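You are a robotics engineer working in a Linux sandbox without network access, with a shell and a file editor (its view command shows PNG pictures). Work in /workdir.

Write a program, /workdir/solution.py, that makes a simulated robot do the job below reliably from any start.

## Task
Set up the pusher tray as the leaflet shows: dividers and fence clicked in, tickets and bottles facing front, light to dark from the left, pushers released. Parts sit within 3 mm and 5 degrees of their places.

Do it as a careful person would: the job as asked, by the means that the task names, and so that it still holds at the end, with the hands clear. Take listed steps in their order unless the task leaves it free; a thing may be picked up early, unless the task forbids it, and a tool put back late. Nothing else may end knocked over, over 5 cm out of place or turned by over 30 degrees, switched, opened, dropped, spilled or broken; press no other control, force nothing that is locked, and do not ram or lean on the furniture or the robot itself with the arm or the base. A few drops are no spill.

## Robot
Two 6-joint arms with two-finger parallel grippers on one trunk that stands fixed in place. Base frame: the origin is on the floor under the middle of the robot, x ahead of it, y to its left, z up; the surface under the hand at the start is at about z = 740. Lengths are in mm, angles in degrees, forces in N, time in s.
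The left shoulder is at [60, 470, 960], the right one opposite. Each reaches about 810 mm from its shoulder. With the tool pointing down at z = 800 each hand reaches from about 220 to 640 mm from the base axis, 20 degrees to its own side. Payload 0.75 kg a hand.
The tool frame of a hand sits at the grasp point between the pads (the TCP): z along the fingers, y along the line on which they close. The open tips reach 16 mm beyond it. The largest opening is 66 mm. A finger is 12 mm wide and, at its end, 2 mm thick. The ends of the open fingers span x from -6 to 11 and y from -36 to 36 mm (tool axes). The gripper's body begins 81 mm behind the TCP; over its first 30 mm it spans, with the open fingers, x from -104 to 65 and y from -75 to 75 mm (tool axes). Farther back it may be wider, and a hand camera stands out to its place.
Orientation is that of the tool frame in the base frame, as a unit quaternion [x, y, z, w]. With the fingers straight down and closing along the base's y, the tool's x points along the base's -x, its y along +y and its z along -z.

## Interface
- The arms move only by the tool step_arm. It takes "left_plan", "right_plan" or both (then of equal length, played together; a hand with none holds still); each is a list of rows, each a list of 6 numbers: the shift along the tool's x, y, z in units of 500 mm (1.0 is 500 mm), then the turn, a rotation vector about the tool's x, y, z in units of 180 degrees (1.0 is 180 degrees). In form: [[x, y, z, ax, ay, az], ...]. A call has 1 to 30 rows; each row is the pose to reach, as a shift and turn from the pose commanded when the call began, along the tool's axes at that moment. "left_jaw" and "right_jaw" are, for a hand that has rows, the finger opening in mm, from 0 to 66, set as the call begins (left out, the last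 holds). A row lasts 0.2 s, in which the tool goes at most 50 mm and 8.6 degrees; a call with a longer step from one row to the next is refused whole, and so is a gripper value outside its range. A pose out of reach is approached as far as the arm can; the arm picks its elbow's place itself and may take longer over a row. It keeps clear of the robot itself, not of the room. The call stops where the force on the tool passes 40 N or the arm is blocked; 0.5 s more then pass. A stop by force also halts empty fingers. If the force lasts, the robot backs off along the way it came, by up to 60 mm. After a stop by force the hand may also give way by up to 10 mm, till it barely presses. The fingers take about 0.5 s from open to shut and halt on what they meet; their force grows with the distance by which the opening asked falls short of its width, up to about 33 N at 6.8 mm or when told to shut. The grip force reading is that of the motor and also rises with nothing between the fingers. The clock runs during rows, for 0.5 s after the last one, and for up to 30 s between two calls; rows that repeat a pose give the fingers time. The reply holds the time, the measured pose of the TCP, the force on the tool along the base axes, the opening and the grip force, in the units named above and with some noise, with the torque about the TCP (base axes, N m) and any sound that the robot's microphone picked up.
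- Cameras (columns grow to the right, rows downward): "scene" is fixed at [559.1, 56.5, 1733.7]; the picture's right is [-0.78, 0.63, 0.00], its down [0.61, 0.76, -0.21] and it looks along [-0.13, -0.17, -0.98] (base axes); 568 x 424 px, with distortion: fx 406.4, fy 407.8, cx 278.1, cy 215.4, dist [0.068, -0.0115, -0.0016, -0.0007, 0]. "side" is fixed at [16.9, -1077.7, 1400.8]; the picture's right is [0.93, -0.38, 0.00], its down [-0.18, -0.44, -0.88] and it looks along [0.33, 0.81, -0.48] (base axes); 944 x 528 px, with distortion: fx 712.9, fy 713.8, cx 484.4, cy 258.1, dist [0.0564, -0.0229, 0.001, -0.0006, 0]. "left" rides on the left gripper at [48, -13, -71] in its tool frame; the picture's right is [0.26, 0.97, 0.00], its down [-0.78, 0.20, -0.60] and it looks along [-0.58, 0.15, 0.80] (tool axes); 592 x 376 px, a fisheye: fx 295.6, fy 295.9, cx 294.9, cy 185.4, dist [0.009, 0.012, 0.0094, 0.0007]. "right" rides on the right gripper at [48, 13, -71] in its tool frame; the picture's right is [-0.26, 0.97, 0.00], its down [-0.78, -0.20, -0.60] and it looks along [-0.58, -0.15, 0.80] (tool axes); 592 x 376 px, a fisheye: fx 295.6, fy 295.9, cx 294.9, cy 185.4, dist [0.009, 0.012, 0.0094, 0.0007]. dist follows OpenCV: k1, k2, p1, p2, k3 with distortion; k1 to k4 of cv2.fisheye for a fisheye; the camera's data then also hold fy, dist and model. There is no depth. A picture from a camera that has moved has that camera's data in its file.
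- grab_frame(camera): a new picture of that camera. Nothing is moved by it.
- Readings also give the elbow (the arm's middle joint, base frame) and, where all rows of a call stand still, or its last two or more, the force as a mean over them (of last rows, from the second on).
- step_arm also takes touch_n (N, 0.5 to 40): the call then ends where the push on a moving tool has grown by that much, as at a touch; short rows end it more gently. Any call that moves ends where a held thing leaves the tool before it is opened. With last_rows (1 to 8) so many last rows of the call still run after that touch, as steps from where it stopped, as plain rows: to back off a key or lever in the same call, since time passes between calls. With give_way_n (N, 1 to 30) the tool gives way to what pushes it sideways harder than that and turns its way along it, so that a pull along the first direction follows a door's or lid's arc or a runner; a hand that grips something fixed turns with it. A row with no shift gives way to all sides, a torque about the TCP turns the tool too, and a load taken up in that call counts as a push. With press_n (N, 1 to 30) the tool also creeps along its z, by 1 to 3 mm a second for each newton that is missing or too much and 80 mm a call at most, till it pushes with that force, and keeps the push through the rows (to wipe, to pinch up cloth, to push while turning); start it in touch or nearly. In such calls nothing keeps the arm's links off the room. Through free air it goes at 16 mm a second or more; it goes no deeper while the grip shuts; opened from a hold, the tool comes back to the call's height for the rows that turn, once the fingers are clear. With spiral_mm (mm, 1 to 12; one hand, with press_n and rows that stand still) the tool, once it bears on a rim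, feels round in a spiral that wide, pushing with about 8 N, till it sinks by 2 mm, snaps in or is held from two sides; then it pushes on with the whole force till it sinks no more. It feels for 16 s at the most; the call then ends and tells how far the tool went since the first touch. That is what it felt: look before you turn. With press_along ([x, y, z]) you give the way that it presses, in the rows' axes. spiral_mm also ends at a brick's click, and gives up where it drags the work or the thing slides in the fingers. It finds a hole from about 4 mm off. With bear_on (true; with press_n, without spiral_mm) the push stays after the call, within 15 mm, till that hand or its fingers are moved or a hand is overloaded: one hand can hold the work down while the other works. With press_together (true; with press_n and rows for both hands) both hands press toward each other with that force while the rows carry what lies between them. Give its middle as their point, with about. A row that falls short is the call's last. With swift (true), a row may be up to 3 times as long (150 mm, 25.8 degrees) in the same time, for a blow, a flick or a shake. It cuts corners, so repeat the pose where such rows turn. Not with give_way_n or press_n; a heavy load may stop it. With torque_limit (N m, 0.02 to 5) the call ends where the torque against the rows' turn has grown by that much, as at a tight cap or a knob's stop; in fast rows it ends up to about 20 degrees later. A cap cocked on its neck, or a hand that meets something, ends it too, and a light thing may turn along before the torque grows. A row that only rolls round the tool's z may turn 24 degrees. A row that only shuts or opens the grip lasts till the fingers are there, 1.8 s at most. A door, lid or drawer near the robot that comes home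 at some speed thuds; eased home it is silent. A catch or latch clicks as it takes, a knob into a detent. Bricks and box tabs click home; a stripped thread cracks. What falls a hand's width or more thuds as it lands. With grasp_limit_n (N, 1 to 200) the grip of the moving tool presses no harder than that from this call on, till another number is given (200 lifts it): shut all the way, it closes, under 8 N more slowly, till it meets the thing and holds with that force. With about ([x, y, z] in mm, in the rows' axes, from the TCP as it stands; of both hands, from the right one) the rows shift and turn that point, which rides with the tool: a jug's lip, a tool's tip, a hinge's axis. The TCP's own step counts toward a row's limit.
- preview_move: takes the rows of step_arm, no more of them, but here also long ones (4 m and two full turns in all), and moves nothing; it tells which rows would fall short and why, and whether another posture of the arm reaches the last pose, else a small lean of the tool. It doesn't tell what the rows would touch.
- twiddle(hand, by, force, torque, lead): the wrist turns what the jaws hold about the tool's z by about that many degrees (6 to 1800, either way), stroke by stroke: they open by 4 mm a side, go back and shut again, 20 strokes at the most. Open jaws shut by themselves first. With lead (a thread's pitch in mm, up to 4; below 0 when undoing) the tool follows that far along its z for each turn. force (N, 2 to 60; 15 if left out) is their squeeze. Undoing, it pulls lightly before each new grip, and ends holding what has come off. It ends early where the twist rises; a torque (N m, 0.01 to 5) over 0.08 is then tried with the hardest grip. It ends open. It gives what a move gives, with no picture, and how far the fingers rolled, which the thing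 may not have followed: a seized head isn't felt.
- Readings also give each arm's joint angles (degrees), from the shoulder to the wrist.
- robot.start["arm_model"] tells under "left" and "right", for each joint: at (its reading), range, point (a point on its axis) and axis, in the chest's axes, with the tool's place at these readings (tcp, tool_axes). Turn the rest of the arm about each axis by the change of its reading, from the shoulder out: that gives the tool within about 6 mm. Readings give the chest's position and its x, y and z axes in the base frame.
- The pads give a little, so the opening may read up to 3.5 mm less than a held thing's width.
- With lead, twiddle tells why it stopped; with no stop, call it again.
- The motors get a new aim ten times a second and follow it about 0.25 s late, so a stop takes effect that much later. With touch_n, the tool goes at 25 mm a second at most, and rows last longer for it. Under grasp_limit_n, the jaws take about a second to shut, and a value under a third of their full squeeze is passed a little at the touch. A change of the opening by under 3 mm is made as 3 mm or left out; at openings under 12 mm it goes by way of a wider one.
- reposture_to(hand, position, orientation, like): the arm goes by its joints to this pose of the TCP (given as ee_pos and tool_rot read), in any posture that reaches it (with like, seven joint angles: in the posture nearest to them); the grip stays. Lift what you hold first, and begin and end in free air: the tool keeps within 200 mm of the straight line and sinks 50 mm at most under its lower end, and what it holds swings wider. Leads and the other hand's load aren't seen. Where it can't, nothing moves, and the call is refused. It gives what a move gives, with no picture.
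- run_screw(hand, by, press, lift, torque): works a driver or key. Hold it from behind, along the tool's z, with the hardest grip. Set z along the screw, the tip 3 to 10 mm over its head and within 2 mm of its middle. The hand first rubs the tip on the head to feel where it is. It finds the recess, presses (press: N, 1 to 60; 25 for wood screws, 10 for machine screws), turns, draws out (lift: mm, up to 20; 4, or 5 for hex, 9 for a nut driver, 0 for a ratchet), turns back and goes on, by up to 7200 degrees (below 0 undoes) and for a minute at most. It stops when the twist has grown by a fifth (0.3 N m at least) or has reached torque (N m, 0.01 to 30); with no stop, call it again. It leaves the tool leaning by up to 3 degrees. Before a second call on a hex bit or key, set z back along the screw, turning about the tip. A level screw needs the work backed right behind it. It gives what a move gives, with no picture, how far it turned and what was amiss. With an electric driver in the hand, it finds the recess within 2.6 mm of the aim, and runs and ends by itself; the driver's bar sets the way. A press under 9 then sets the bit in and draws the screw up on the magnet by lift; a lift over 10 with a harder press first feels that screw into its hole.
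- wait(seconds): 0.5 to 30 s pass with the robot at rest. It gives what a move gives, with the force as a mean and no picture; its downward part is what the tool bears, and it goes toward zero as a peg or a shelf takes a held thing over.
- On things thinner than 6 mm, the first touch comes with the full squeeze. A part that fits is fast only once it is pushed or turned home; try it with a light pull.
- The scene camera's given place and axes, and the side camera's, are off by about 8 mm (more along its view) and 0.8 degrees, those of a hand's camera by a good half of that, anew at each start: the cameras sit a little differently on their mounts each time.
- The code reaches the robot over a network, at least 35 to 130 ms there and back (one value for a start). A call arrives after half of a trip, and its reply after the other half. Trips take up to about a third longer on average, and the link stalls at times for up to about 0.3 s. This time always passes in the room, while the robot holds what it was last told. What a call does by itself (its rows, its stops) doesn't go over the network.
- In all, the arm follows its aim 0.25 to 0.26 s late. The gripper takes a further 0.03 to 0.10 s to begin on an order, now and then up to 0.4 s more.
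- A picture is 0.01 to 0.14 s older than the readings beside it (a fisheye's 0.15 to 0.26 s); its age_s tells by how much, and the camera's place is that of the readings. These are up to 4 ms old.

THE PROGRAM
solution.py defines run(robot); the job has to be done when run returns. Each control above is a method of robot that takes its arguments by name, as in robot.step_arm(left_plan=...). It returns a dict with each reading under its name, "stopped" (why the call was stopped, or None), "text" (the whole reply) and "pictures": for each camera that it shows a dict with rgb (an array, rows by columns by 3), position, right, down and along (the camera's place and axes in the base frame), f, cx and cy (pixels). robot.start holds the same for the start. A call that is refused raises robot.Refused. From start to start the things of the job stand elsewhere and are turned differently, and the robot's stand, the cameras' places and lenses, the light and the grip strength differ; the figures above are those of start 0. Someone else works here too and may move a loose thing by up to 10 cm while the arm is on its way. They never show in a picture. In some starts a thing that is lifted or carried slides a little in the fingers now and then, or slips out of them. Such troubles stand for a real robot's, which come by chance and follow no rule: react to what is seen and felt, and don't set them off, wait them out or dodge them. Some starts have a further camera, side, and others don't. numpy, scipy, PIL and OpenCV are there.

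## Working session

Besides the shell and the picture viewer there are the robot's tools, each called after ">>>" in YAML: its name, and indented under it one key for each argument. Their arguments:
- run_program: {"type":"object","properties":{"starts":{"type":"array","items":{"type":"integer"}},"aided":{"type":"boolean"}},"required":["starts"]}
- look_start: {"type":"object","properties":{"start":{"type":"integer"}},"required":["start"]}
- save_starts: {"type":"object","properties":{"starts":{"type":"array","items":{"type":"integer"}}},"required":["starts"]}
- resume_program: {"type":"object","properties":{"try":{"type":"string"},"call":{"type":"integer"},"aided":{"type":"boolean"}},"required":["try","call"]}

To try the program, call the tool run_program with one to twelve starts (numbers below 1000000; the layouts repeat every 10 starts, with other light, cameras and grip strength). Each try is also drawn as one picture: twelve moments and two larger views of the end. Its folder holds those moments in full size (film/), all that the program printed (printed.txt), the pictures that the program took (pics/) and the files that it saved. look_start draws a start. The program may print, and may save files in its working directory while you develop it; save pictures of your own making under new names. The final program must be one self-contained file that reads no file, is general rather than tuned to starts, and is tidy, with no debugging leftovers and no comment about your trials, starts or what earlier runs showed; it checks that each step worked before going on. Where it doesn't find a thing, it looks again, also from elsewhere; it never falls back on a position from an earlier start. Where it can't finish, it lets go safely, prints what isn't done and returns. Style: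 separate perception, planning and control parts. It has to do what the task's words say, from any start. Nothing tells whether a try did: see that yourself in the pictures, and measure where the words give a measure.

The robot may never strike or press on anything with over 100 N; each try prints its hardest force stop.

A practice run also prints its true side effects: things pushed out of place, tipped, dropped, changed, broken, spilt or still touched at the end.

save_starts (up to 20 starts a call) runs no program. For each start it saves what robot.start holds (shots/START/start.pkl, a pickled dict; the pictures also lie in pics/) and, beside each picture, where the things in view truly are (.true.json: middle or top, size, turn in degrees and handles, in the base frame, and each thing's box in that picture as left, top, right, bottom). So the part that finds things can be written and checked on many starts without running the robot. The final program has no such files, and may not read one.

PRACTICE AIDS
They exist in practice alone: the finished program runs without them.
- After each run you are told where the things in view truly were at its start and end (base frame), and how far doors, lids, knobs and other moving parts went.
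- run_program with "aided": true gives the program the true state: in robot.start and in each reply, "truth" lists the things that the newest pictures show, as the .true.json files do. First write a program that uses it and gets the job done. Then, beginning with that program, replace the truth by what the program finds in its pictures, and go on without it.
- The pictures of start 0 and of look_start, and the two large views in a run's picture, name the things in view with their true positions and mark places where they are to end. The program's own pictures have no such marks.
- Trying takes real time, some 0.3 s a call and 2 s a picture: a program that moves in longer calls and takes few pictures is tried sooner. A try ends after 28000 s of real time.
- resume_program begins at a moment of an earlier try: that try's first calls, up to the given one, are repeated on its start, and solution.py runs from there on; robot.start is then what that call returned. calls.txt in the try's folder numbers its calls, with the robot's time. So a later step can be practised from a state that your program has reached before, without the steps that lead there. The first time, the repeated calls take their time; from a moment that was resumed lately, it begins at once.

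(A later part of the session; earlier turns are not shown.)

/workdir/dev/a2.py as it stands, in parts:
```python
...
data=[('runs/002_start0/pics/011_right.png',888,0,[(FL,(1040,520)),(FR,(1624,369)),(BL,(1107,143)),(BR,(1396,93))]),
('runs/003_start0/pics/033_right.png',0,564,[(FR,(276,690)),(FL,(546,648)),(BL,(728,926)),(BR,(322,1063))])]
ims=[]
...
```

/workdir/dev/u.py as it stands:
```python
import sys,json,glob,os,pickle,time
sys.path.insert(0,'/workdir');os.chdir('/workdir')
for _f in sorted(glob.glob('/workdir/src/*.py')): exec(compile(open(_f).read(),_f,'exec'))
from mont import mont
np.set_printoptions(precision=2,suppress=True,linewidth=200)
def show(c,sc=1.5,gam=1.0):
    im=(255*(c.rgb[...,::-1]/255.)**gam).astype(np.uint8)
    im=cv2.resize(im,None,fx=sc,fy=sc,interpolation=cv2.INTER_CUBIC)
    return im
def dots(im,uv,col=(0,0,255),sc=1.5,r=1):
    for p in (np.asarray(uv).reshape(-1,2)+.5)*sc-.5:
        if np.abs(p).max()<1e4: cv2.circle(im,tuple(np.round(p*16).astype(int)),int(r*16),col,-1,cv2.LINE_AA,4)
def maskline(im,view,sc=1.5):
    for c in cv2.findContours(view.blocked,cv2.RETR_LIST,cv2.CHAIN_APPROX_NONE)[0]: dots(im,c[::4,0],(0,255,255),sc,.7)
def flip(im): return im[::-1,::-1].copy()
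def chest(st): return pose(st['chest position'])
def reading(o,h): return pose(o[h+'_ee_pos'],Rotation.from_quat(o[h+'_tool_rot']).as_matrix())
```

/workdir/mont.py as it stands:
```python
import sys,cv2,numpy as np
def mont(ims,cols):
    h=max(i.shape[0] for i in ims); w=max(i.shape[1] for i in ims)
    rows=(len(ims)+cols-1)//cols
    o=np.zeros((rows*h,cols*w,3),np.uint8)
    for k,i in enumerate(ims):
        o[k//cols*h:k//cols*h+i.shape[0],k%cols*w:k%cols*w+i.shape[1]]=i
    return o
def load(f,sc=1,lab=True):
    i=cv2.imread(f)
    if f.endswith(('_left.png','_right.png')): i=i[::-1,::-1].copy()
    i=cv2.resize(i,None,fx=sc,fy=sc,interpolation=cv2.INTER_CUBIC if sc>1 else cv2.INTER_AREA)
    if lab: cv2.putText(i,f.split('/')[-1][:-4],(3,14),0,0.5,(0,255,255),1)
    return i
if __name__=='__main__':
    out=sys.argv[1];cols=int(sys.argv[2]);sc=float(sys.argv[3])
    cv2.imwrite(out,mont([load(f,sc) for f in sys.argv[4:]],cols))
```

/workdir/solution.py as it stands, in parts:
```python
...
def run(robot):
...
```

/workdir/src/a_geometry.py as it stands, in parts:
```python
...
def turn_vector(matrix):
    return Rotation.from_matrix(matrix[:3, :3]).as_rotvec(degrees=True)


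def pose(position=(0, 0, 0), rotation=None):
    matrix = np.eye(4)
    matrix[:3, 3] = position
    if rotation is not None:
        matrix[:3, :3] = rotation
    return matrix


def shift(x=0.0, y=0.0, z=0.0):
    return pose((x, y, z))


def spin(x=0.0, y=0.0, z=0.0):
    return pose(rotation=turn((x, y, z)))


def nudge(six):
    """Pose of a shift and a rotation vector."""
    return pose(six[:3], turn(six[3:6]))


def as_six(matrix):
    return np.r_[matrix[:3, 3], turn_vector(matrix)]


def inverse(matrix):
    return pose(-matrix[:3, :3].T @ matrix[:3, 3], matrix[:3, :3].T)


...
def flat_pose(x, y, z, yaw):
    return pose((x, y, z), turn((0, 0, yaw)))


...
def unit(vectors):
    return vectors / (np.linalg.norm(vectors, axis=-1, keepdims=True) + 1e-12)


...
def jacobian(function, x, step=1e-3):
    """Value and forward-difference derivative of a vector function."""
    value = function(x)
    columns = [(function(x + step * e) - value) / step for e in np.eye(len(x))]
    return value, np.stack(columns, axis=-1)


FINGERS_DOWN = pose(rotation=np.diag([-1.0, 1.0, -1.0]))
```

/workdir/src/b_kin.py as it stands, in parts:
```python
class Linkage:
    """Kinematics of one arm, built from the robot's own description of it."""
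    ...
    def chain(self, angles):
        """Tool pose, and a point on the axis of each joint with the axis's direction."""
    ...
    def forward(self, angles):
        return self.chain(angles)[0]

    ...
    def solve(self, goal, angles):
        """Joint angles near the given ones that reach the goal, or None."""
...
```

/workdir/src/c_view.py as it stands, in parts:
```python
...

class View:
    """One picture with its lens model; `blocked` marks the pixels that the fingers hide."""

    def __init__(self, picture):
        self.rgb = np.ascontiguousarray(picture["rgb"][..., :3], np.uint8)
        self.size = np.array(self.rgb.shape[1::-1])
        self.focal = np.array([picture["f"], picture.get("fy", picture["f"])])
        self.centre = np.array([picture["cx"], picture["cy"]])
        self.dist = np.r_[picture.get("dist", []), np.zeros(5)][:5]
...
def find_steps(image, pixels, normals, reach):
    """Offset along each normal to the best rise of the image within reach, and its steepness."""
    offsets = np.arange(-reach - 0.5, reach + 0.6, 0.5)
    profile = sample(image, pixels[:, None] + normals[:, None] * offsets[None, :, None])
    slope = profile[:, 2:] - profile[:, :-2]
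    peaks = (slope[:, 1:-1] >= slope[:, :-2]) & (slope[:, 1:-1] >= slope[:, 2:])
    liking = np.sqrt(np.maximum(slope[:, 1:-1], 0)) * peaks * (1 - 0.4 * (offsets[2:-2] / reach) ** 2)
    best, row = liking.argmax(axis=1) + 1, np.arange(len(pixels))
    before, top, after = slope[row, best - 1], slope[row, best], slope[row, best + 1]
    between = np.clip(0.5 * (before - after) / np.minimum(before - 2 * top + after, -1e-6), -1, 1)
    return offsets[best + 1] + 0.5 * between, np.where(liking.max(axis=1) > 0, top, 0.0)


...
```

```bash
cd /workdir && sed -i 's/^G0=.*/G0=np.array([52,4,18.0,-64.8,108.8,91.8,18,74.2,14.9,3,71.8])/' dev/a7.py && python3 - <<'E'
import re
s=open('/workdir/src/c_view.py').read()
s=s.replace("""    return offsets[best + 1] + 0.5 * between, np.where""","""    return offsets[best + 1] + 0.5 * between + BLOOM, np.where""")
s=s.replace("""class View:""","""BLOOM = 0.25    # pixels by which bright areas spill over their edges


class View:""")
open('/workdir/src/c_view.py','w').write(s)
E
python3 dev/a7.py | grep -v '^\[' ; cat > dev/a9.py <<'E'
exec(open('/workdir/dev/u.py').read())
fits=pickle.load(open('dev/trayfits.pkl','rb'))
for r,h in((0,'right'),(1,'left')):
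    st,LOG=pickle.load(open(f'runs/004_start{r}/log.pkl','rb'));K=Linkage(st['arm_model'][h],chest(st));print(r,h)
    for n,f in enumerate([f for f in fits if f['r']==r and f['h']==h and f['share']>.7]):
        if n>26 and n%3: continue
        o=f['o'];q=np.array(o[h+'_joint angles'])[K.moving];Tr=reading(o,h);Tt=f['Tt']@inverse(f['P'])@inverse(f['mount'])
        qt=K.solve(Tt,q);qr=K.solve(Tr,q)
        print(f['tag'],round(f['share'],2),q.round(0),'dq',None if qt is None else qt-q,'dp',(Tt-Tr)[:3,3].round(1),turn_vector(Tt@inverse(Tr)).round(1),(K.forward(q)-Tr)[:3,3].round(1))
E
python3 dev/a9.py
```

```text
0 left 0.9922680412371134 [ 2.18  3.23 -7.25 -0.21 -0.28 -0.23] [ 0.14  0.16 -0.13  0.07 -0.08  0.03]
0 right 1.0 [-5.04 -0.67 -1.31  0.06 -0.16 -0.33] [-0.14  0.03 -0.07  0.01  0.07 -0.03]
1 left 0.9922680412371134 [-3.12 -0.    3.03  0.11  0.3  -0.01] [ 0.11  0.04 -0.1   0.01 -0.06  0.  ]
1 right 1.0 [ 1.58 -1.02  8.81 -0.04  0.08  0.41] [-0.1   0.04 -0.01  0.03  0.06 -0.02]
2 left 1.0 [ -3.54  -2.37 -11.14   0.29   0.15  -0.32] [ 0.15 -0.05 -0.01 -0.03 -0.07  0.03]
2 right 1.0 [ 0.39  2.92  1.27  0.29  0.1  -0.17] [-0.06 -0.04  0.14  0.03  0.03 -0.01]
0 right
tray 0.95 [58. 22. 92. -8. 57. 52.] dq [ 2.97 -0.58  1.8  -3.89 -5.14  4.59] dp [-8.6 17.  -0.1] [ 2.6 -4.3  1. ] [-0.3  0.  -0.2]
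tray 0.82 [ 73.  13. 111. -25.  51.  89.] dq [ 3.1   0.34  0.38 -3.13 -3.96  4.16] dp [-14.4  20.9  -0.3] [ 3.9 -2.   2.5] [-0.6  0.3 -0. ]
tray 0.9 [ 63.  18. 104. -25.  53.  -8.] dq [ 2.99 -0.48  1.43 -3.59 -4.32  4.49] dp [-11.3  18.8   0.4] [ 3.4 -3.   2.4] [-0.2 -0.2 -0.6]
tray 0.84 [ 57.   9. 115. -18.  39.  -9.] dq [ 3.98 -0.65  1.49 -5.44 -3.74  6.65] dp [-14.2  18.5   3.3] [ 2.8 -3.5  1.9] [-0.1 -0.1 -0.1]
tray 0.84 [ 47.  13. 112.  24.  38.  31.] dq [ 3.01 -1.01  2.27 -3.71 -6.37  4.25] dp [-4.3  8.9 -0.9] [ 0.8 -4.8 -0.6] [ 0.3  0.4 -0. ]
tray 0.97 [  44.   36.   69.    4.   74. -122.] dq [ 2.44 -1.62  3.67 -3.74 -6.52  3.71] dp [-2.6 11.7 -3.3] [ 0.8 -5.5 -0.4] [ 0.1  0.2 -0. ]
tray 0.96 [  45.   30.   82.    8.   59. -132.] dq [ 2.41 -1.25  2.95 -3.77 -6.46  3.72] dp [-2.9 11.5 -1.7] [ 1.  -5.2 -0.4] [-0.6  0.3  0.1]
tray 0.91 [ 45.  22. 100.  16.  56.  28.] dq [ 2.82 -1.05  2.49 -3.3  -6.25  3.83] dp [-3.3  9.6 -3.9] [ 0.6 -5.1 -0.5] [ 0.3 -0.2  0.4]
tray 0.96 [ 66.  25.  88. -20.  62.  60.] dq [ 3.04 -0.01  1.11 -3.63 -4.39  4.4 ] dp [-11.9  19.7  -1.5] [ 3.2 -3.6  2. ] [-0.4 -0.1 -0.5]
tray 0.8 [ 29.  20. 100.  24.  57. -80.] dq [ 2.25 -1.73  3.27 -3.47 -6.45  3.13] dp [-1.1  3.3 -4.4] [-1.5 -4.9 -1. ] [0.  0.3 0.4]
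tray 0.86 [ 50.   7. 122.   0.  29.  45.] dq [ 3.66 -0.9   2.25 -6.41 -5.79  7.39] dp [-9.5 15.4  3. ] [ 2.7 -4.2  1.2] [0.4 0.4 0.3]
tray 0.97 [49. 32. 76.  6. 77. 58.] dq [ 2.64 -1.2   2.97 -3.08 -6.26  3.65] dp [-4.  12.5 -6.2] [ 1.2 -5.2 -0.5] [ 0.4  0.  -0. ]
tray 0.86 [ 72.  21.  98. -26.  60.  76.] dq [ 2.93  0.32  0.41 -2.89 -3.96  3.86] dp [-12.8  21.   -1.5] [ 3.7 -2.5  2.4] [ 0.1 -0.1 -0.3]
tray 0.91 [ 38.  12. 112.  31.  51.  20.] dq [ 2.75 -1.41  2.55 -3.1  -6.32  3.46] dp [-2.5  5.1 -4.9] [-0.8 -4.8 -1.2] [-0.1  0.4 -0.3]
tray 0.98 [ 53.  18. 104.  -6.  38. 156.] dq [ 3.01 -0.76  2.03 -5.03 -5.62  5.61] dp [-9.3 17.1  3.2] [ 2.9 -4.2  1.2] [-0.1  0.   0.1]
tray 0.8 [ 44.   4. 128.   6.  22. -52.] dq [ 3.14 -1.23  2.05 -6.43 -5.25  6.9 ] dp [-6.5 12.6  5.4] [ 1.9 -4.3  1.1] [ 0.3  0.5 -0.1]
tray 0.84 [ 72.  17. 103. -24.  54.  77.] dq [ 2.92  0.3   0.54 -3.16 -4.16  4.05] dp [-13.2  20.6  -0.5] [ 3.9 -2.4  2.2] [-0.3  0.3  0.2]
tray 0.85 [ 43.  10. 121.   3.  22. -54.] dq [ 3.02 -1.1   2.2  -6.8  -5.4   7.18] dp [-8.  13.6  5.3] [ 1.9 -4.1  1.2] [-0.2  0.3  0.2]
tray 0.85 [59. 18. 99.  2. 50. 68.] dq [ 2.96 -0.37  1.35 -3.81 -5.31  4.52] dp [-7.5 16.  -0.2] [ 2.6 -4.   0.4] [-0.1 -0.1 -0.5]
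tray 0.84 [ 72.  13. 114. -31.  42. 104.] dq [ 3.19  0.32  0.4  -3.51 -3.85  4.39] dp [-17.7  21.4   0.5] [ 3.9 -1.4  3. ] [-0.4  0.2 -0.2]
tray 0.99 [ 44.  16. 108.   6.  33. 172.] dq [ 2.87 -1.17  2.44 -5.16 -6.07  5.65] dp [-6.3 13.5  4.3] [ 2.  -4.6  0.4] [-0.2  0.4  0.2]
tray 0.82 [39. 22. 96. 14. 69.  7.] dq [ 2.59 -1.34  2.72 -3.11 -6.    3.64] dp [-1.7  8.1 -5.9] [-0.3 -5.2 -0.6] [ 0.1  0.2 -0. ]
step 0.82 [55. 26. 97. -9. 58. 22.] dq [ 2.74 -0.56  1.85 -3.28 -5.09  4.16] dp [-6.1 15.8 -2.2] [ 2.5 -4.1  1.3] [0.1 0.4 0. ]
step 0.82 [55. 26. 97. -9. 58. 22.] dq [ 2.76 -0.58  1.94 -3.35 -5.16  4.28] dp [-6.1 15.8 -2.5] [ 2.5 -4.2  1.2] [ 0.2  0.6 -0.1]
step 0.82 [55. 26. 97. -9. 58. 22.] dq [ 2.76 -0.49  1.84 -3.35 -5.15  4.28] dp [-6.2 15.8 -2.4] [ 2.4 -4.3  1.2] [-0.1  0.3  0.3]
step 0.79 [55. 26. 97. -9. 58. 23.] dq [ 2.75 -0.48  1.79 -3.32 -5.15  4.2 ] dp [-6.2 15.9 -2.7] [ 2.5 -4.2  1.3] [-0.3  0.1 -0. ]
step 0.8 [55. 26. 97. -9. 58. 23.] dq [ 2.75 -0.58  1.93 -3.3  -5.22  4.24] dp [-6.1 15.8 -2.4] [ 2.6 -4.2  1.2] [0.1 0.4 0.2]
step 0.8 [55. 26. 97. -9. 58. 23.] dq [ 2.77 -0.56  1.93 -3.33 -5.24  4.29] dp [-6.1 15.8 -2.4] [ 2.6 -4.2  1.1] [0.1 0.3 0.3]
step 0.79 [55. 26. 97. -9. 58. 23.] dq [ 2.78 -0.53  1.84 -3.38 -5.18  4.32] dp [-6.2 15.8 -2.3] [ 2.4 -4.3  1.2] [-0.2  0.1  0.2]
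step 0.81 [55. 26. 97. -9. 58. 23.] dq [ 2.72 -0.58  2.   -3.31 -5.25  4.18] dp [-6.3 15.5 -2.6] [ 2.5 -4.2  1.3] [-0.1  0.5  0.2]
step 0.82 [55. 26. 97. -9. 58. 22.] dq [ 2.77 -0.61  1.95 -3.38 -5.28  4.3 ] dp [-6.1 15.7 -2.5] [ 2.5 -4.3  1.2] [-0.1 -0.  -0.1]
step 0.78 [55. 26. 98. -9. 58. 22.] dq [ 2.74 -0.52  1.88 -3.33 -5.2   4.19] dp [-6.1 15.7 -2.7] [ 2.5 -4.3  1.3] [-0.3  0.4  0.2]
step 0.81 [55. 25. 98. -9. 60. 22.] dq [ 2.88 -0.51  1.82 -3.42 -5.16  4.38] dp [-5.7 15.6 -2.8] [ 2.4 -4.5  1.3] [ 0.  -0.3  0.1]
step 0.79 [55. 25. 98. -9. 59. 22.] dq [ 2.75 -0.56  1.94 -3.32 -5.31  4.2 ] dp [-6.1 15.7 -3. ] [ 2.6 -4.3  1.3] [-0.4  0.3 -0.1]
1 left
tray 1.0 [ 59.  46.  57.  12.  55. 148.] dq [ 2.52  1.22 -1.52 -6.68 -0.51  1.88] dp [-5.4 -8.5 -4.7] [ 2.4 -5.3 -2.2] [-0.4 -0.   0.8]
tray 0.82 [69. 39. 71. -4. 48. 70.] dq [ 2.29  1.43 -1.86 -6.08  0.16  1.27] dp [ -4.8 -10.   -1.3] [ 1.4 -5.  -3.1] [0.1 0.1 0.3]
tray 0.8 [ 75.  50.  51. -24.  70. 160.] dq [ 2.39  2.27 -3.35 -6.09  0.83  0.74] dp [ -3.2 -13.6   4.8] [ 0.8 -5.8 -2.4] [0.6 0.  0.6]
tray 0.88 [54. 34. 80. 19. 50. 31.] dq [ 2.46  1.12 -1.61 -6.26  0.3   1.69] dp [-5.5 -5.8 -5.8] [ 3.1 -4.2 -3.5] [-0.1  0.4  0.2]
tray 0.88 [63. 36. 73. -6. 52. 72.] dq [ 2.56  1.09 -1.23 -6.46 -0.27  1.91] dp [ -4.2 -10.2  -0.6] [ 1.9 -5.2 -3. ] [ 0.1  0.2 -0.1]
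tray 0.93 [ 55.  33.  78.   3.  51. -22.] dq [ 2.66  0.96 -1.11 -6.82 -0.19  2.12] dp [-3.4 -8.1 -2. ] [ 2.8 -4.9 -3. ] [0.  0.5 0.3]
tray 0.81 [68. 31. 88. -6. 36. 61.] dq [ 2.29  1.21 -1.4  -6.09 -0.22  1.3 ] dp [ -6.3 -11.   -1.3] [ 1.2 -4.6 -4. ] [ 0.3  0.3 -0.2]
tray 0.93 [ 50.  47.  51.  11.  74. -45.] dq [ 2.59  1.08 -1.47 -6.58  0.08  1.81] dp [-1.3 -5.  -5.1] [ 3.8 -5.  -1.7] [0.6 0.  0.6]
tray 0.81 [66. 43. 60.  0. 57. 79.] dq [ 2.35  1.44 -1.94 -6.17  0.07  1.53] dp [-4.2 -9.  -2.4] [ 1.8 -5.3 -2.2] [-0.4  0.1 -0. ]
tray 0.86 [ 62.  46.  52.  -8.  79. -39.] dq [ 2.43  1.55 -2.23 -6.36  0.55  1.39] dp [ 0.6 -7.7  1.1] [ 2.4 -5.7 -1.7] [-0.2  0.2  0.3]
tray 0.9 [56. 44. 57. 11. 63. 39.] dq [ 2.56  1.03 -1.22 -6.36 -0.4   1.81] dp [-3.8 -6.6 -5.7] [ 2.8 -5.1 -1.9] [ 0.3  0.4 -0.1]
tray 0.86 [ 71.  24. 100. -26.  31.  98.] dq [ 2.24  1.24 -1.3  -5.93 -0.38  1.25] dp [ -7.8 -14.4   1.6] [ 0.7 -4.2 -4.6] [-0.   0.2  0.4]
tray 0.92 [58. 34. 72.  4. 56. 46.] dq [ 2.52  0.93 -0.91 -6.3  -0.65  1.84] dp [-3.2 -7.6 -3.6] [ 2.3 -5.  -2.6] [ 0.2  0.5 -0.3]
tray 1.0 [ 57.  38.  70.   6.  47. 175.] dq [ 2.61  1.13 -1.49 -6.91 -0.2   1.91] dp [ -5.3 -10.   -2.5] [ 2.6 -5.1 -3.1] [0.2 0.  0.4]
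tray 0.97 [54. 65. 12.  2. 92. 63.] dq None dp [-3.3 -5.5 -2.8] [ 2.9 -4.9  0.3] [0.6 0.4 0.2]
tray 0.91 [ 67.  38.  59. -15.  69.  64.] dq [ 2.39  1.33 -1.71 -6.05  0.05  1.39] dp [ -2.1 -10.1   2.7] [ 1.5 -5.5 -1.8] [-0.   0.3 -0.2]
tray 0.96 [56. 43. 46.  6. 80. 48.] dq [ 2.41  1.27 -1.59 -5.98 -0.22  1.53] dp [-0.2 -6.1 -4.4] [ 2.7 -5.1 -0.9] [0.5 0.7 0.2]
tray 0.9 [ 54.  22.  92.  -7.  42. -31.] dq [ 2.33  0.85 -1.19 -6.25  0.09  1.16] dp [-2.1 -9.9  1.2] [ 2.8 -4.5 -3.8] [-0.5  0.1 -0.7]
tray 0.97 [ 65.  40.  54. -12.  73.  82.] dq [ 2.68  1.58 -2.08 -6.39  0.35  1.63] dp [ -2.5 -10.3   2.1] [ 1.8 -5.7 -1.5] [0.4 0.3 0.3]
tray 1.0 [ 49.  55.  27.   0.  92. 175.] dq [ 2.39  2.86 -4.75 -6.03  1.37  1.08] dp [ 0.7 -7.  -3. ] [ 3.3 -4.8 -0.4] [-0.1  0.5  0.1]
tray 1.0 [ 47.  60.  16.   3.  98. 152.] dq None dp [ 1.4 -7.1 -4.8] [ 3.5 -4.   0.5] [ 0.3  0.3 -0.3]
step 0.8 [ 50.   5. 114.   8.  48.   5.] dq [ 3.8  -0.27 -0.16 -7.55  0.18  4.33] dp [-5.9 -3.1  1.2] [ 3.4 -4.3 -3.3] [-0.2  0.1 -0. ]
step 0.8 [ 50.   5. 114.   8.  48.   5.] dq [ 3.49 -0.16 -0.21 -7.17  0.17  3.7 ] dp [-4.5 -2.8  0.9] [ 3.4 -4.3 -3.5] [0.1 0.  0.2]
step 0.82 [ 50.   6. 114.   8.  48.   5.] dq [ 3.7  -0.33 -0.16 -7.43  0.1   4.11] dp [-5.5 -2.9  1. ] [ 3.4 -4.5 -3.4] [-0.3  0.3 -0.7]
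step 0.82 [ 50.   6. 114.   8.  48.   5.] dq [ 3.33 -0.08 -0.38 -7.02  0.12  3.36] dp [-3.8 -2.8  0.5] [ 3.3 -4.2 -3.6] [-0.5  0.4 -0.6]
step 0.82 [ 50.   6. 114.   9.  48.   4.] dq [ 3.52 -0.17 -0.25 -7.17  0.11  3.59] dp [-4.4 -2.9  0.6] [ 3.3 -4.2 -3.4] [ 0.1  0.2 -0.4]
step 0.82 [ 50.   6. 114.   9.  48.   4.] dq [ 3.42 -0.19 -0.39 -7.07  0.26  3.39] dp [-4.1 -2.6  1. ] [ 3.4 -4.3 -3.6] [-0.2  0.6 -0.7]
step 0.79 [ 50.   6. 114.   9.  48.   4.] dq [ 3.72 -0.29 -0.22 -7.39  0.14  4.  ] dp [-5.3 -2.9  1. ] [ 3.4 -4.4 -3.4] [-0.1  0.5 -0.6]
step 0.79 [ 50.   6. 114.   8.  48.   5.] dq [ 3.53 -0.34 -0.25 -7.14  0.38  3.69] dp [-4.8 -2.3  1.9] [ 3.3 -4.3 -3.5] [ 0.3  0.3 -0.1]
step 0.82 [ 50.   6. 114.   8.  49.   5.] dq [ 3.93 -0.32 -0.09 -7.5   0.1   4.45] dp [-6.4 -3.1  1.2] [ 3.5 -4.6 -3.3] [0.1 0.5 0. ]
step 0.81 [ 50.   6. 114.   8.  48.   5.] dq [ 3.47 -0.13 -0.29 -7.01  0.23  3.52] dp [-4.3 -2.8  0.9] [ 3.3 -4.3 -3.5] [0.4 0.3 0. ]
step 0.81 [ 50.   6. 114.   8.  49.   5.] dq [ 3.9  -0.3  -0.06 -7.53  0.12  4.54] dp [-6.2 -3.2  1.2] [ 3.4 -4.5 -3.4] [-0.  -0.3  0.3]
step 0.82 [ 50.   5. 113.   8.  51.   6.] dq [ 3.89 -0.21 -0.15 -7.41  0.03  4.22] dp [-5.1 -2.9  0.8] [ 3.4 -4.6 -3.3] [0.3 0.4 0. ]
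step 0.81 [ 50.   5. 114.   8.  49.   6.] dq [ 3.34 -0.2  -0.34 -7.01  0.37  3.36] dp [-3.7 -2.4  1.7] [ 3.4 -4.3 -3.6] [ 0.1 -0.1  0.1]
```

```bash
cd /workdir && cat > dev/a10.py <<'E'
exec(open('/workdir/dev/u.py').read())
fits=pickle.load(open('dev/trayfits.pkl','rb'))
def grav(K,q):
    T,P,A=K.chain(q);g=np.array([0,0,-9.81e-3])
    ms=[(1,.9,(P[1]+P[2])/2),(2,.5,P[2]*.7+P[4]*.3),(3,.4,P[2]*.2+P[4]*.8),(4,.2,P[4]*.7+T[:3,3]*.3),(5,.75,P[4]*.45+T[:3,3]*.55)]
    return np.array([sum(A[j]@np.cross(c-P[j],m*g) for k,m,c in ms if k>=j) for j in range(6)])
def model(K,q,tau,x,opts):
    i=0
    def take(n):
        nonlocal i;i+=n;return x[i-n:i]
    tr=take(3);dq=take(6).copy()
    if 'g' in opts: dq[1:5]+=take(4)*tau[1:5]
    if 'k' in opts: dq+=take(6)*(q-K.home)/100
    if 's' in opts: dq+=take(6)*np.sin(np.radians(q))+take(6)*np.cos(np.radians(q))
    if 'l' in opts: dq[3:5]+=take(2)*np.tanh(tau[3:5]/.05)
    T,P,A=K.chain(q+dq);T=T.copy()
    if 'L' in opts:
        l=take(3);T[:3,3]+=l[0]*unit(P[2]-P[1])+l[1]*unit(P[4]-P[2])+l[2]*T[:3,2]
    if 'b' in opts: T=pose(K.shoulder)@nudge(take(6))@pose(-K.shoulder)@T
    if 't' in opts: T=T@nudge(take(6))
    return tr,T,i
for opts in sys.argv[1:]:
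  print('==',opts)
  for r in range(3):
   for h in('left','right'):
    st=pickle.load(open(f'shots/{r}/start.pkl','rb'));K=Linkage(st['arm_model'][h],chest(st))
    F=[f for f in fits if f['r']==r and f['h']==h and f['share']>.75 and f['tag']=='tray']
    Q=[np.array(f['o'][h+'_joint angles'])[K.moving] for f in F]
    Q=[K.solve(reading(f['o'],h),q) if q[2]>30 and 0 else q for f,q in zip(F,Q)];TAU=[grav(K,q) for q in Q]
    n=model(K,Q[0],TAU[0],np.zeros(99),opts)[2]
    def res(x):
        o=[]
        for f,q,tau in zip(F,Q,TAU):
            tr,T,_=model(K,q,tau,x,opts);Tm=f['Tt']@flat_pose(tr[0],tr[1],0,tr[2])@inverse(f['P'])@inverse(f['mount'])
            o.append(np.r_[(Tm-T)[:3,3],turn_vector(Tm@inverse(T))])
        return np.array(o)
    x=np.zeros(n);pr=np.r_[.5,.5,.4,np.full(n-3,5.)];W=np.array([1,1,1,3,3,3])*2
    for it in range(4):
        v,J=jacobian(lambda x:(res(x)*W).ravel(),x);w=1/(1+(v/2)**2) if it>1 else 1+0*v;x-=np.linalg.solve(J.T@(J*w[:,None])+np.diag(pr**-2),J.T@(v*w)+x/pr**2)
    print(r,h[0],len(F),(1.48*np.median(np.abs(res(x)),0)).round(2),x[3:].round(1))
E
python3 dev/a10.py - g gt gb gbt gLt gk gl
```

```text
== -
0 l 22 [0.98 1.32 1.12 0.35 0.26 0.2 ] [ 1.2  0.6 -0.7 -4.2  1.4  1.4]
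0 r 22 [1.6  0.64 1.1  0.22 0.18 0.25] [ 2.4 -0.5  1.6 -3.1 -5.4  1.9]
1 l 21 [1.08 0.56 0.69 0.2  0.18 0.12] [ 2.4  0.8 -0.8 -6.1 -0.5  1.1]
1 r 21 [0.67 0.61 0.58 0.17 0.21 0.13] [-1.2 -0.1  0.1  1.6  1.  -3. ]
2 l 20 [1.21 0.84 0.71 0.16 0.16 0.14] [-0.4  0.5 -0.5 -0.5  2.4 -4.1]
2 r 21 [1.78 1.77 0.64 0.34 0.36 0.13] [-0.4 -0.  -0.1  0.8  0.3 -0.2]
== g
0 l 22 [0.66 1.04 0.89 0.37 0.23 0.21] [ 1.2 -0.2  4.  -4.3  1.5  1.4  0.1 -1.2 -0.5  0.2]
0 r 22 [1.3  0.59 1.07 0.23 0.28 0.12] [ 2.4 -0.9  0.8 -3.1 -5.4  1.8  0.   0.2  1.  -0.5]
1 l 21 [1.11 0.52 0.62 0.19 0.17 0.12] [ 2.4  0.8  0.5 -6.1 -0.5  1.1  0.  -0.3 -0.2  0.2]
1 r 21 [0.56 0.59 0.55 0.16 0.19 0.14] [-1.2  0.2  0.7  1.6  1.1 -3.  -0.  -0.2  0.   0.1]
2 l 20 [1.17 0.42 0.84 0.17 0.21 0.14] [-0.4  0.4  4.8 -0.6  2.3 -4.   0.  -1.3 -0.2  0.8]
2 r 21 [1.84 1.21 0.54 0.23 0.22 0.12] [-0.4 -0.1 -0.8  0.8  0.2 -0.2 -0.   0.2  1.  -0.8]
== gt
0 l 22 [0.64 0.81 0.93 0.19 0.12 0.16] [ 1.2  0.2  3.2 -4.3  1.4  0.7  0.1 -1.1 -0.9 -0.   0.4  0.4 -2.   0.3  0.1 -0.7]
0 r 22 [0.69 0.41 1.13 0.18 0.23 0.15] [ 2.3 -0.8 -0.3 -3.1 -5.4  0.9  0.   0.6  0.8 -0.4  1.2  0.2 -0.3  0.   0.1  0.9]
1 l 21 [0.75 0.27 0.45 0.17 0.2  0.12] [ 2.3  0.7  0.2 -6.1 -0.6  0.6  0.  -0.3 -0.3  0.6  0.9  0.  -0.5  0.   0.1 -0.6]
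1 r 21 [0.45 0.24 0.57 0.1  0.11 0.07] [-1.1  0.7 -0.5  1.5  1.  -1.4 -0.1  0.1 -0.5 -0.2  0.5  0.3 -1.5 -0.1  0.2 -1.4]
2 l 20 [0.76 0.8  0.92 0.12 0.17 0.11] [-0.4  1.   3.1 -0.8  2.1 -1.9 -0.  -1.  -0.4  1.1  0.6  0.2 -2.   0.1  0.2  1.9]
2 r 21 [1.36 1.21 0.66 0.23 0.28 0.12] [-0.4 -0.1  0.   0.8  0.5 -0.2  0.  -0.   0.6 -0.   1.4  0.6  0.3 -0.1  0.2 -0.2]
== gb
0 l 22 [0.53 0.89 1.16 0.3  0.27 0.12] [ 0.6 -3.   4.  -4.1  1.1  1.1  0.1 -0.9 -0.6 -0.2  4.9 -4.7  0.4  1.5  1.  -0.6]
0 r 22 [0.76 0.45 0.5  0.13 0.14 0.06] [  0.7  -0.5   0.9  -2.8  -4.8   1.8   0.   -0.2  -0.   -0.2 -12.2  -0.4  -0.7  -0.7   0.1   0.7]
1 l 21 [0.88 0.41 0.54 0.21 0.2  0.11] [ 1.1  0.   0.7 -5.9 -0.4  1.2  0.1 -0.2 -0.  -0.4  0.2 -3.6 -1.7  0.  -0.3 -1.1]
1 r 21 [0.58 0.49 0.33 0.19 0.12 0.09] [-0.4  0.2  0.8  1.4  0.8 -3.  -0.  -0.1 -0.  -0.   3.3  0.2  1.8  0.1  0.3 -0.4]
2 l 20 [0.82 0.47 0.53 0.15 0.14 0.07] [-0.  -0.8  3.5 -0.4  2.1 -4.1  0.  -0.8 -0.2 -0.1  6.2 -1.4  0.4  0.6  0.2  0. ]
2 r 21 [1.69 1.65 0.54 0.16 0.25 0.15] [-0.  -1.4 -0.4  1.   0.3 -0.2  0.   0.1  0.5 -0.9  3.7 -2.4 -0.6 -0.9  0.7 -0. ]
== gbt
0 l 22 [0.5  0.53 1.3  0.14 0.16 0.1 ] [ 0.6 -1.8  2.8 -4.1  1.   0.5  0.1 -0.6 -0.4 -0.1  4.4 -5.2  0.3  0.5  0.4 -0.6  0.3  0.5 -0.3  0.3  0.1 -0.5]
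0 r 22 [0.76 0.26 0.42 0.17 0.14 0.05] [  0.7   0.3  -0.   -2.9  -5.1   0.9   0.    0.2   0.7   0.  -11.1   0.6  -0.2   0.2  -0.6   0.7   0.7   0.2   0.3  -0.    0.2   0.9]
1 l 21 [1.02 0.21 0.46 0.13 0.19 0.11] [ 1.1  0.1  0.5 -5.9 -0.4  0.5  0.1 -0.2  0.3  0.2 -0.3 -3.8 -2.  -0.3 -0.5 -1.1  0.9  0.   0.1  0.1  0.2 -0.5]
1 r 21 [0.35 0.26 0.42 0.08 0.09 0.06] [-0.4  0.6 -0.   1.3  0.8 -1.4 -0.   0.2  0.2 -0.2  4.7  0.8  0.1  0.7 -0.3 -0.4  0.6  0.  -0.8 -0.   0.2 -1.4]
2 l 20 [0.56 0.53 0.34 0.09 0.19 0.12] [-0.1 -0.6  2.  -0.6  2.1 -2.   0.  -0.3 -0.1  0.2  6.9 -3.2 -3.2  0.1 -0.1  0.1  0.8  0.2 -2.1  0.1  0.2  2. ]
2 r 21 [1.37 0.81 0.57 0.14 0.32 0.16] [-0.1 -1.6  0.5  1.1  0.6 -0.2  0.  -0.1  0.3 -0.1  3.  -1.8 -1.5 -1.   0.7 -0.1  1.5  0.6 -0.1 -0.1  0.2 -0.2]
== gLt
0 l 22 [0.67 0.56 1.26 0.12 0.13 0.11] [ 1.1 -0.8  1.6 -4.1  1.   0.5  0.1 -0.2 -0.2 -0.2  5.3  3.4  1.5 -0.1  0.4  1.5  0.3  0.1 -0.5]
0 r 22 [0.57 0.5  0.66 0.17 0.17 0.08] [ 2.3 -0.4  1.1 -3.1 -5.1  0.9  0.1 -0.2  0.3  0.1 -7.1 -3.  -2.6  1.5 -0.1 -2.6  0.1  0.1  0.9]
1 l 21 [0.86 0.41 0.49 0.16 0.2  0.12] [ 2.3 -0.   0.4 -6.1 -0.6  0.5  0.1 -0.3 -0.2  0.5  0.4  1.4  0.2  0.8  0.1  0.2  0.   0.1 -0.5]
1 r 21 [0.21 0.4  0.44 0.07 0.09 0.08] [-1.1  0.2 -0.8  1.5  0.9 -1.4 -0.1  0.3 -0.3 -0.4  2.4  1.6  0.2  0.4  0.2  0.2 -0.1  0.2 -1.4]
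2 l 20 [0.82 0.42 0.59 0.1  0.19 0.14] [-0.4 -0.1  1.  -0.7  2.  -2.1 -0.  -0.1 -0.   0.2  3.9  3.1  1.   0.8  0.6  1.   0.1  0.2  2.1]
2 r 21 [1.22 0.84 0.71 0.27 0.24 0.11] [-0.4 -0.3 -0.5  0.8  0.5 -0.2  0.   0.1  0.8 -0.3  1.1  0.6  0.7  1.4  0.6  0.7 -0.1  0.2 -0.2]
== gk
0 l 22 [0.72 0.84 0.97 0.38 0.27 0.14] [ 1.2  0.8  0.4 -4.2  3.1  1.3  0.  -0.7  0.2  2.2 -0.5  3.3  2.9  0.4  3.9 -0. ]
0 r 22 [0.73 0.49 0.87 0.16 0.25 0.24] [ 2.3  0.   0.4 -3.1 -6.3  1.8 -0.1  0.4  2.4 -2.2  0.8  1.1 -0.9  1.7 -2.5  0.1]
1 l 21 [0.9  0.44 0.52 0.2  0.17 0.13] [ 2.4  0.3 -0.  -6.1 -0.4  1.1  0.1 -0.2 -0.  -0.9 -0.5 -0.2  0.1 -0.1 -0.6 -0. ]
1 r 21 [0.38 0.43 0.46 0.19 0.18 0.14] [-1.3 -0.5 -1.2  1.6  1.2 -2.9  0.1  0.2 -0.2 -1.2  0.4 -0.5  0.9  0.1 -0.6  0. ]
2 l 20 [0.92 0.44 0.64 0.15 0.18 0.14] [-0.4 -2.3  1.8 -0.6  2.9 -4.   0.3 -0.7 -0.8  0.2  0.3 -1.   1.9 -0.8  1.  -0. ]
2 r 21 [1.72 1.21 0.8  0.23 0.25 0.12] [-0.5 -0.3 -1.8  0.8  0.3 -0.3  0.   0.4 -0.2 -2.   0.6  0.   0.5 -1.4 -0.6 -0. ]
== gl
0 l 22 [0.58 0.95 0.95 0.42 0.23 0.17] [ 1.2 -0.2  3.8 -4.3  1.5  1.4  0.1 -1.2 -1.1  0.4  0.2 -0.1]
0 r 22 [1.19 0.6  1.06 0.22 0.27 0.12] [ 2.4 -0.9  1.  -3.1 -5.4  1.8  0.   0.2  0.6 -0.7  0.1  0.1]
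1 l 21 [0.89 0.47 0.67 0.19 0.2  0.1 ] [ 2.3  0.8  0.5 -6.1 -0.7  1.1  0.  -0.3  0.6  0.1 -0.2  0.2]
1 r 21 [0.52 0.59 0.53 0.14 0.18 0.13] [-1.1  0.2  0.7  1.6  1.1 -2.9 -0.  -0.2 -0.5  0.1  0.1  0. ]
2 l 20 [1.11 0.36 0.85 0.18 0.21 0.14] [-0.4  0.4  4.9 -0.6  2.1 -4.   0.  -1.4  0.   0.6 -0.   0.3]
2 r 21 [1.79 1.18 0.56 0.22 0.21 0.12] [-0.4 -0.1 -0.6  0.8  0.2 -0.2 -0.   0.1  1.1 -0.6 -0.  -0. ]
```

```bash
cd /workdir && cat > dev/a11.py <<'E'
exec(open('/workdir/dev/u.py').read())
src=open('dev/a10.py').read();exec(src[src.index('def grav'):src.index('def model')])
for run,h in(('003_start0','right'),('004_start2','left')):
    st,LOG=pickle.load(open(f'runs/{run}/log.pkl','rb'));K=Linkage(st['arm_model'][h],chest(st));qp=K.home;print(run,h);n=0
    for e in LOG:
        if e[0]=='move' and e[1]==h:
            o=e[4];q=np.array(o[h+'_joint angles'])[K.moving];qc=K.solve(pose(e[2],e[3]),q)
            if qc is None or np.abs(qc-q).max()>8: continue
            n+=1
            if (np.abs(q-qp).max()>.05 and (run[2]=='3' or n>28)) : print(q.round(0),'moved',(q-qp).round(1),'lag',(qc-q).round(2),'tau',grav(K,q)[1:5].round(1))
            qp=q
E
python3 dev/a11.py
```

```text
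003_start0 right
[ 43.  44.  58. -24.  58.  51.] moved [  3.6  42.  -27.2 -23.7 -36.   12.4] lag [-0.06  0.01  0.19 -0.07 -0.92  0.45] tau [10.1  4.4  0.3  0.3]
[ 36.  53.  44. -20.  60.  44.] moved [ -6.4   9.3 -13.4   3.3   1.4  -7.9] lag [ 0.04 -0.52  0.88  0.03 -0.99 -0.15] tau [10.7  4.5  0.3  0.3]
[ 36.  53.  44. -20.  60.  44.] moved [ 0.1  0.  -0.1  0.   0.   0. ] lag [-0.06 -0.52  0.98  0.03 -0.99 -0.15] tau [10.7  4.5  0.3  0.3]
[ 33.  58.  30. -10.  63.  20.] moved [ -3.7   5.2 -14.3  10.6   3.2 -23.7] lag [-0.34 -0.98  2.27 -0.07 -1.14  0.01] tau [11.1  4.6  0.1  0.4]
[ 33.  58.  30. -10.  63.  20.] moved [ 0.   0.   0.   0.  -0.1  0. ] lag [-0.34 -0.98  2.27 -0.07 -1.04  0.01] tau [11.1  4.6  0.1  0.4]
[33. 57. 36.  1. 54. -2.] moved [ -0.1  -1.7   6.4  11.   -9.3 -22.2] lag [ 0.16 -2.16  1.33  0.23 -0.8  -0.34] tau [11.1  4.7 -0.   0.5]
[33. 57. 36.  1. 54. -2.] moved [ 0.  -0.1  0.1  0.  -0.1  0. ] lag [ 0.16 -2.06  1.23  0.23 -0.7  -0.34] tau [11.1  4.7 -0.   0.5]
[ 43.  46.  56. -24.  58.  51.] moved [ 10.  -10.7  20.  -24.8   4.4  53.8] lag [ 0.04 -1.99  1.49 -0.17 -0.42  0.45] tau [10.2  4.4  0.3  0.3]
[ 43.  46.  56. -24.  58.  51.] moved [ 0.   0.   0.1 -0.1  0.   0. ] lag [ 0.04 -1.99  1.39 -0.07 -0.42  0.45] tau [10.2  4.4  0.3  0.3]
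[ 39.  41.  62.   0.  77. -50.] moved [  -3.3   -5.4    6.1   23.6   19.4 -101.5] lag [ 0.25  0.07  0.13 -0.04 -0.67 -0.3 ] tau [ 9.5  4.1 -0.  -0. ]
[ 39.  41.  62.   0.  77. -50.] moved [ 0.   0.  -0.1  0.   0.   0. ] lag [ 0.25  0.07  0.23 -0.04 -0.67 -0.3 ] tau [ 9.5  4.1 -0.  -0. ]
[ 38.  48.  58.   0.  75. -51.] moved [-1.   6.9 -4.6  0.  -2.1 -1.3] lag [-0.08 -0.65  1.21 -0.04 -1.13 -0.33] tau [ 9.9  4.  -0.  -0. ]
[ 38.  47.  54.  -0.  81. -51.] moved [-0.1 -0.8 -3.5 -0.1  5.7  0. ] lag [ 0.02 -2.19  1.25  0.06 -1.03 -0.33] tau [ 9.9  4.1  0.  -0. ]
[ 38.  47.  54.  -0.  81. -51.] moved [0.  0.  0.  0.  0.1 0. ] lag [ 0.02 -2.19  1.25  0.06 -1.13 -0.33] tau [ 9.9  4.1  0.  -0. ]
[  39.   45.   60.    0.   76. -141.] moved [  0.4  -1.4   5.8   0.1  -5.  -89.2] lag [ 0.28 -1.66  0.99 -0.03 -0.86 -0.47] tau [ 9.8  4.  -0.  -0. ]
[  39.   45.   60.    0.   76. -141.] moved [ 0.   0.  -0.1  0.   0.1  0. ] lag [ 0.28 -1.66  1.09 -0.03 -0.96 -0.47] tau [ 9.8  4.  -0.  -0. ]
[  39.   54.   46.    6.   88. -142.] moved [  0.1   8.4 -13.7   6.2  11.8  -1.1] lag [ 0.18 -0.09  0.33  0.05 -0.45 -0.07] tau [10.2  4.  -0.1 -0.1]
[  39.   54.   46.    6.   88. -142.] moved [ 0.   0.  -0.1  0.   0.   0. ] lag [ 0.18 -0.09  0.43  0.05 -0.45 -0.07] tau [10.2  4.  -0.1 -0.1]
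[ 39.  42.  61.   0.  78. -51.] moved [  0.6 -11.2  14.9  -6.2 -10.5  90.8] lag [ 0.25 -1.83  1.53 -0.04 -0.77  0.5 ] tau [ 9.6  4.  -0.  -0. ]
[ 39.  42.  61.   0.  78. -51.] moved [0.  0.  0.1 0.  0.  0. ] lag [ 0.25 -1.83  1.43 -0.04 -0.77  0.5 ] tau [ 9.6  4.  -0.  -0. ]
[39. 20. 91.  0. 70. 38.] moved [ -0.5 -22.4  29.6   0.   -7.7  89. ] lag [-0.48 -1.28  0.88  0.02 -0.25  0.26] tau [ 7.5  3.9  0.  -0. ]
[39. 20. 91.  0. 70. 38.] moved [ 0.  -0.1  0.1  0.   0.   0. ] lag [-0.48 -1.18  0.78  0.02 -0.25  0.26] tau [ 7.5  3.9  0.  -0. ]
[ 28.  -9. 111.   0.  77.  28.] moved [-11.2 -28.8  20.4   0.    7.6 -10.4] lag [-0.34 -0.27  0.46  0.02 -0.05 -0.4 ] tau [4.4 4.1 0.  0. ]
[ 28.  -9. 111.   0.  77.  28.] moved [0.  0.  0.1 0.  0.  0. ] lag [-0.34 -0.27  0.36  0.02 -0.05 -0.4 ] tau [4.4 4.1 0.  0. ]
004_start2 left
```

```bash
cd /workdir && cat src/a_geometry.py src/b_kin.py - > solution.py <<'E'
import pickle
def run(robot):
    st=robot.start;rng=np.random.default_rng(1);H=('left','right');log=[]
    K={h:Linkage(st['arm_model'][h],pose(st['chest position'])) for h in H}
    cmd={h:K[h].home_tool for h in H};qc={h:K[h].home.copy() for h in H}
    def go(goal,n,hold,tag):
        plan={}
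        for h in H:
            rows=[as_six(inverse(cmd[h])@K[h].forward(qc[h]+(goal[h]-qc[h])*(i+1)/n))/([500]*3+[180]*3) for i in range(n)]
            plan[h+'_plan']=[list(r) for r in rows+rows[-1:]*hold];qc[h]=goal[h];cmd[h]=K[h].forward(goal[h])
        o=robot.step_arm(**plan);log.append((tag,dict(qc),o))
        if o['stopped']:print(o['stopped'])
    for P,pitch in(((330,200,900),0),((480,130,900),-15),((300,130,920),0)):
        q0={h:K[h].solve(shift(P[0],P[1]*(1 if h=='left' else -1.3),P[2])@spin(0,pitch,0)@FINGERS_DOWN,qc[h]) for h in H}
        go(q0,20,2,'far')
        for d in [.3]*10+[-.3]*20+[.3]*10:
            go({h:qc[h]+d*np.array([1,1,-1,1,1,1]) for h in H},1,1,'ramp')
        for i in range(40):
            n=[1,3,6,3][i%4]
            go({h:q0[h]+rng.uniform(-2,2,6) for h in H},max(n,2),[0,0,0,3][i%4],'rand%d'%(i%4))
            if i%8==0: go(dict(qc),1,3,'still')
    pickle.dump((st['arm_model'],log),open('log.pkl','wb'))
E
echo
```

```text
(no output)
```

>>> run_program:
  starts: [0,1]

```text
start 0: the program ran to its end; ended at 323 s after 258 calls; force stops 0; side effects: none; picture: runs/005_start0/film.png
truly, at the start (base frame, mm): pusher tray middle [392.0, -78.0, 749.0], turned -89.0 degrees; ivory price ticket middle [304.0, 185.0, 766.0], turned -102.0 degrees; flat ivory foundation bottle middle [321.0, -238.0, 787.0], turned -72.0 degrees; flat ivory foundation bottle middle [421.0, -391.0, 787.0], turned -77.0 degrees; flat ivory foundation bottle middle [468.0, -303.0, 787.0], turned -112.0 degrees; tan price ticket middle [290.0, 117.0, 766.0], turned -102.0 degrees; flat tan foundation bottle middle [316.0, -303.0, 787.0], turned -100.0 degrees; flat tan foundation bottle middle [377.0, -241.0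, 787.0], turned -86.0 degrees; flat tan foundation bottle middle [591.0, -313.0, 787.0], turned -78.0 degrees; cocoa price ticket middle [319.0, 254.0, 766.0], turned -102.0 degrees; flat cocoa foundation bottle middle [332.0, -377.0, 787.0], turned -74.0 degrees; flat cocoa foundation bottle middle [380.0, -310.0, 787.0], turned -77.0 degrees; flat cocoa foundation bottle middle [554.0, -189.0, 787.0], turned -91.0 degrees; lane divider middle [514.0, 277.0, 759.0], turned -67.0 degrees; lane divider middle [507.0, 207.0, 759.0], turned -84.0 degrees; lane divider middle [492.0, 149.0, 759.0], turned -95.0 degrees
truly, at the end (base frame, mm): pusher tray middle [392.0, -78.0, 749.0], turned -89.0 degrees; ivory price ticket middle [304.0, 185.0, 766.0], turned -102.0 degrees; flat ivory foundation bottle middle [321.0, -238.0, 787.0], turned -72.0 degrees; flat ivory foundation bottle middle [421.0, -391.0, 787.0], turned -77.0 degrees; flat ivory foundation bottle middle [468.0, -303.0, 787.0], turned -112.0 degrees; tan price ticket middle [290.0, 117.0, 766.0], turned -102.0 degrees; flat tan foundation bottle middle [316.0, -303.0, 787.0], turned -100.0 degrees; flat tan foundation bottle middle [377.0, -241.0, 787.0], turned -86.0 degrees; flat tan foundation bottle middle [591.0, -313.0, 787.0], turned -78.0 degrees; cocoa price ticket middle [319.0, 254.0, 766.0], turned -102.0 degrees; flat cocoa foundation bottle middle [332.0, -377.0, 787.0], turned -74.0 degrees; flat cocoa foundation bottle middle [380.0, -310.0, 787.0], turned -77.0 degrees; flat cocoa foundation bottle middle [554.0, -189.0, 787.0], turned -91.0 degrees; lane divider middle [514.0, 277.0, 759.0], turned -67.0 degrees; lane divider middle [507.0, 207.0, 759.0], turned -84.0 degrees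; lane divider middle [492.0, 149.0, 759.0], turned -95.0 degrees

start 1: the program ran to its end; ended at 326 s after 258 calls; force stops 0; side effects: none; picture: runs/005_start1/film.png
truly, at the start (base frame, mm): pusher tray middle [400.0, -94.0, 749.0], turned -91.0 degrees; ivory price ticket middle [275.0, 124.0, 766.0], turned -89.0 degrees; flat ivory foundation bottle middle [328.0, -238.0, 787.0], turned -90.0 degrees; flat ivory foundation bottle middle [414.0, -375.0, 787.0], turned -122.0 degrees; flat ivory foundation bottle middle [469.0, -305.0, 787.0], turned -82.0 degrees; tan price ticket middle [276.0, 54.0, 766.0], turned -89.0 degrees; flat tan foundation bottle middle [270.0, -233.0, 787.0], turned -82.0 degrees; flat tan foundation bottle middle [401.0, -229.0, 787.0], turned -79.0 degrees; flat tan foundation bottle middle [514.0, -396.0, 787.0], turned -90.0 degrees; cocoa price ticket middle [274.0, 194.0, 766.0], turned -89.0 degrees; flat cocoa foundation bottle middle [326.0, -333.0, 787.0], turned -106.0 degrees; flat cocoa foundation bottle middle [385.0, -299.0, 787.0], turned -80.0 degrees; flat cocoa foundation bottle middle [518.0, -233.0, 787.0], turned -83.0 degrees; lane divider middle [542.0, 259.0, 759.0], turned -88.0 degrees; lane divider middle [597.0, 192.0, 759.0], turned -96.0 degrees; lane divider middle [547.0, 145.0, 759.0], turned -92.0 degrees
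truly, at the end (base frame, mm): pusher tray middle [400.0, -94.0, 749.0], turned -91.0 degrees; ivory price ticket middle [275.0, 124.0, 766.0], turned -89.0 degrees; flat ivory foundation bottle middle [328.0, -238.0, 787.0], turned -90.0 degrees; flat ivory foundation bottle middle [414.0, -375.0, 787.0], turned -122.0 degrees; flat ivory foundation bottle middle [469.0, -305.0, 787.0], turned -82.0 degrees; tan price ticket middle [276.0, 54.0, 766.0], turned -89.0 degrees; flat tan foundation bottle middle [270.0, -233.0, 787.0], turned -82.0 degrees; flat tan foundation bottle middle [401.0, -229.0, 787.0], turned -79.0 degrees; flat tan foundation bottle middle [514.0, -396.0, 787.0], turned -90.0 degrees; cocoa price ticket middle [274.0, 194.0, 766.0], turned -89.0 degrees; flat cocoa foundation bottle middle [326.0, -333.0, 787.0], turned -106.0 degrees; flat cocoa foundation bottle middle [385.0, -299.0, 787.0], turned -80.0 degrees; flat cocoa foundation bottle middle [518.0, -233.0, 787.0], turned -83.0 degrees; lane divider middle [542.0, 259.0, 759.0], turned -88.0 degrees; lane divider middle [597.0, 192.0, 759.0], turned -96.0 degrees; lane divider middle [547.0, 145.0, 759.0], turned -92.0 degrees
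```

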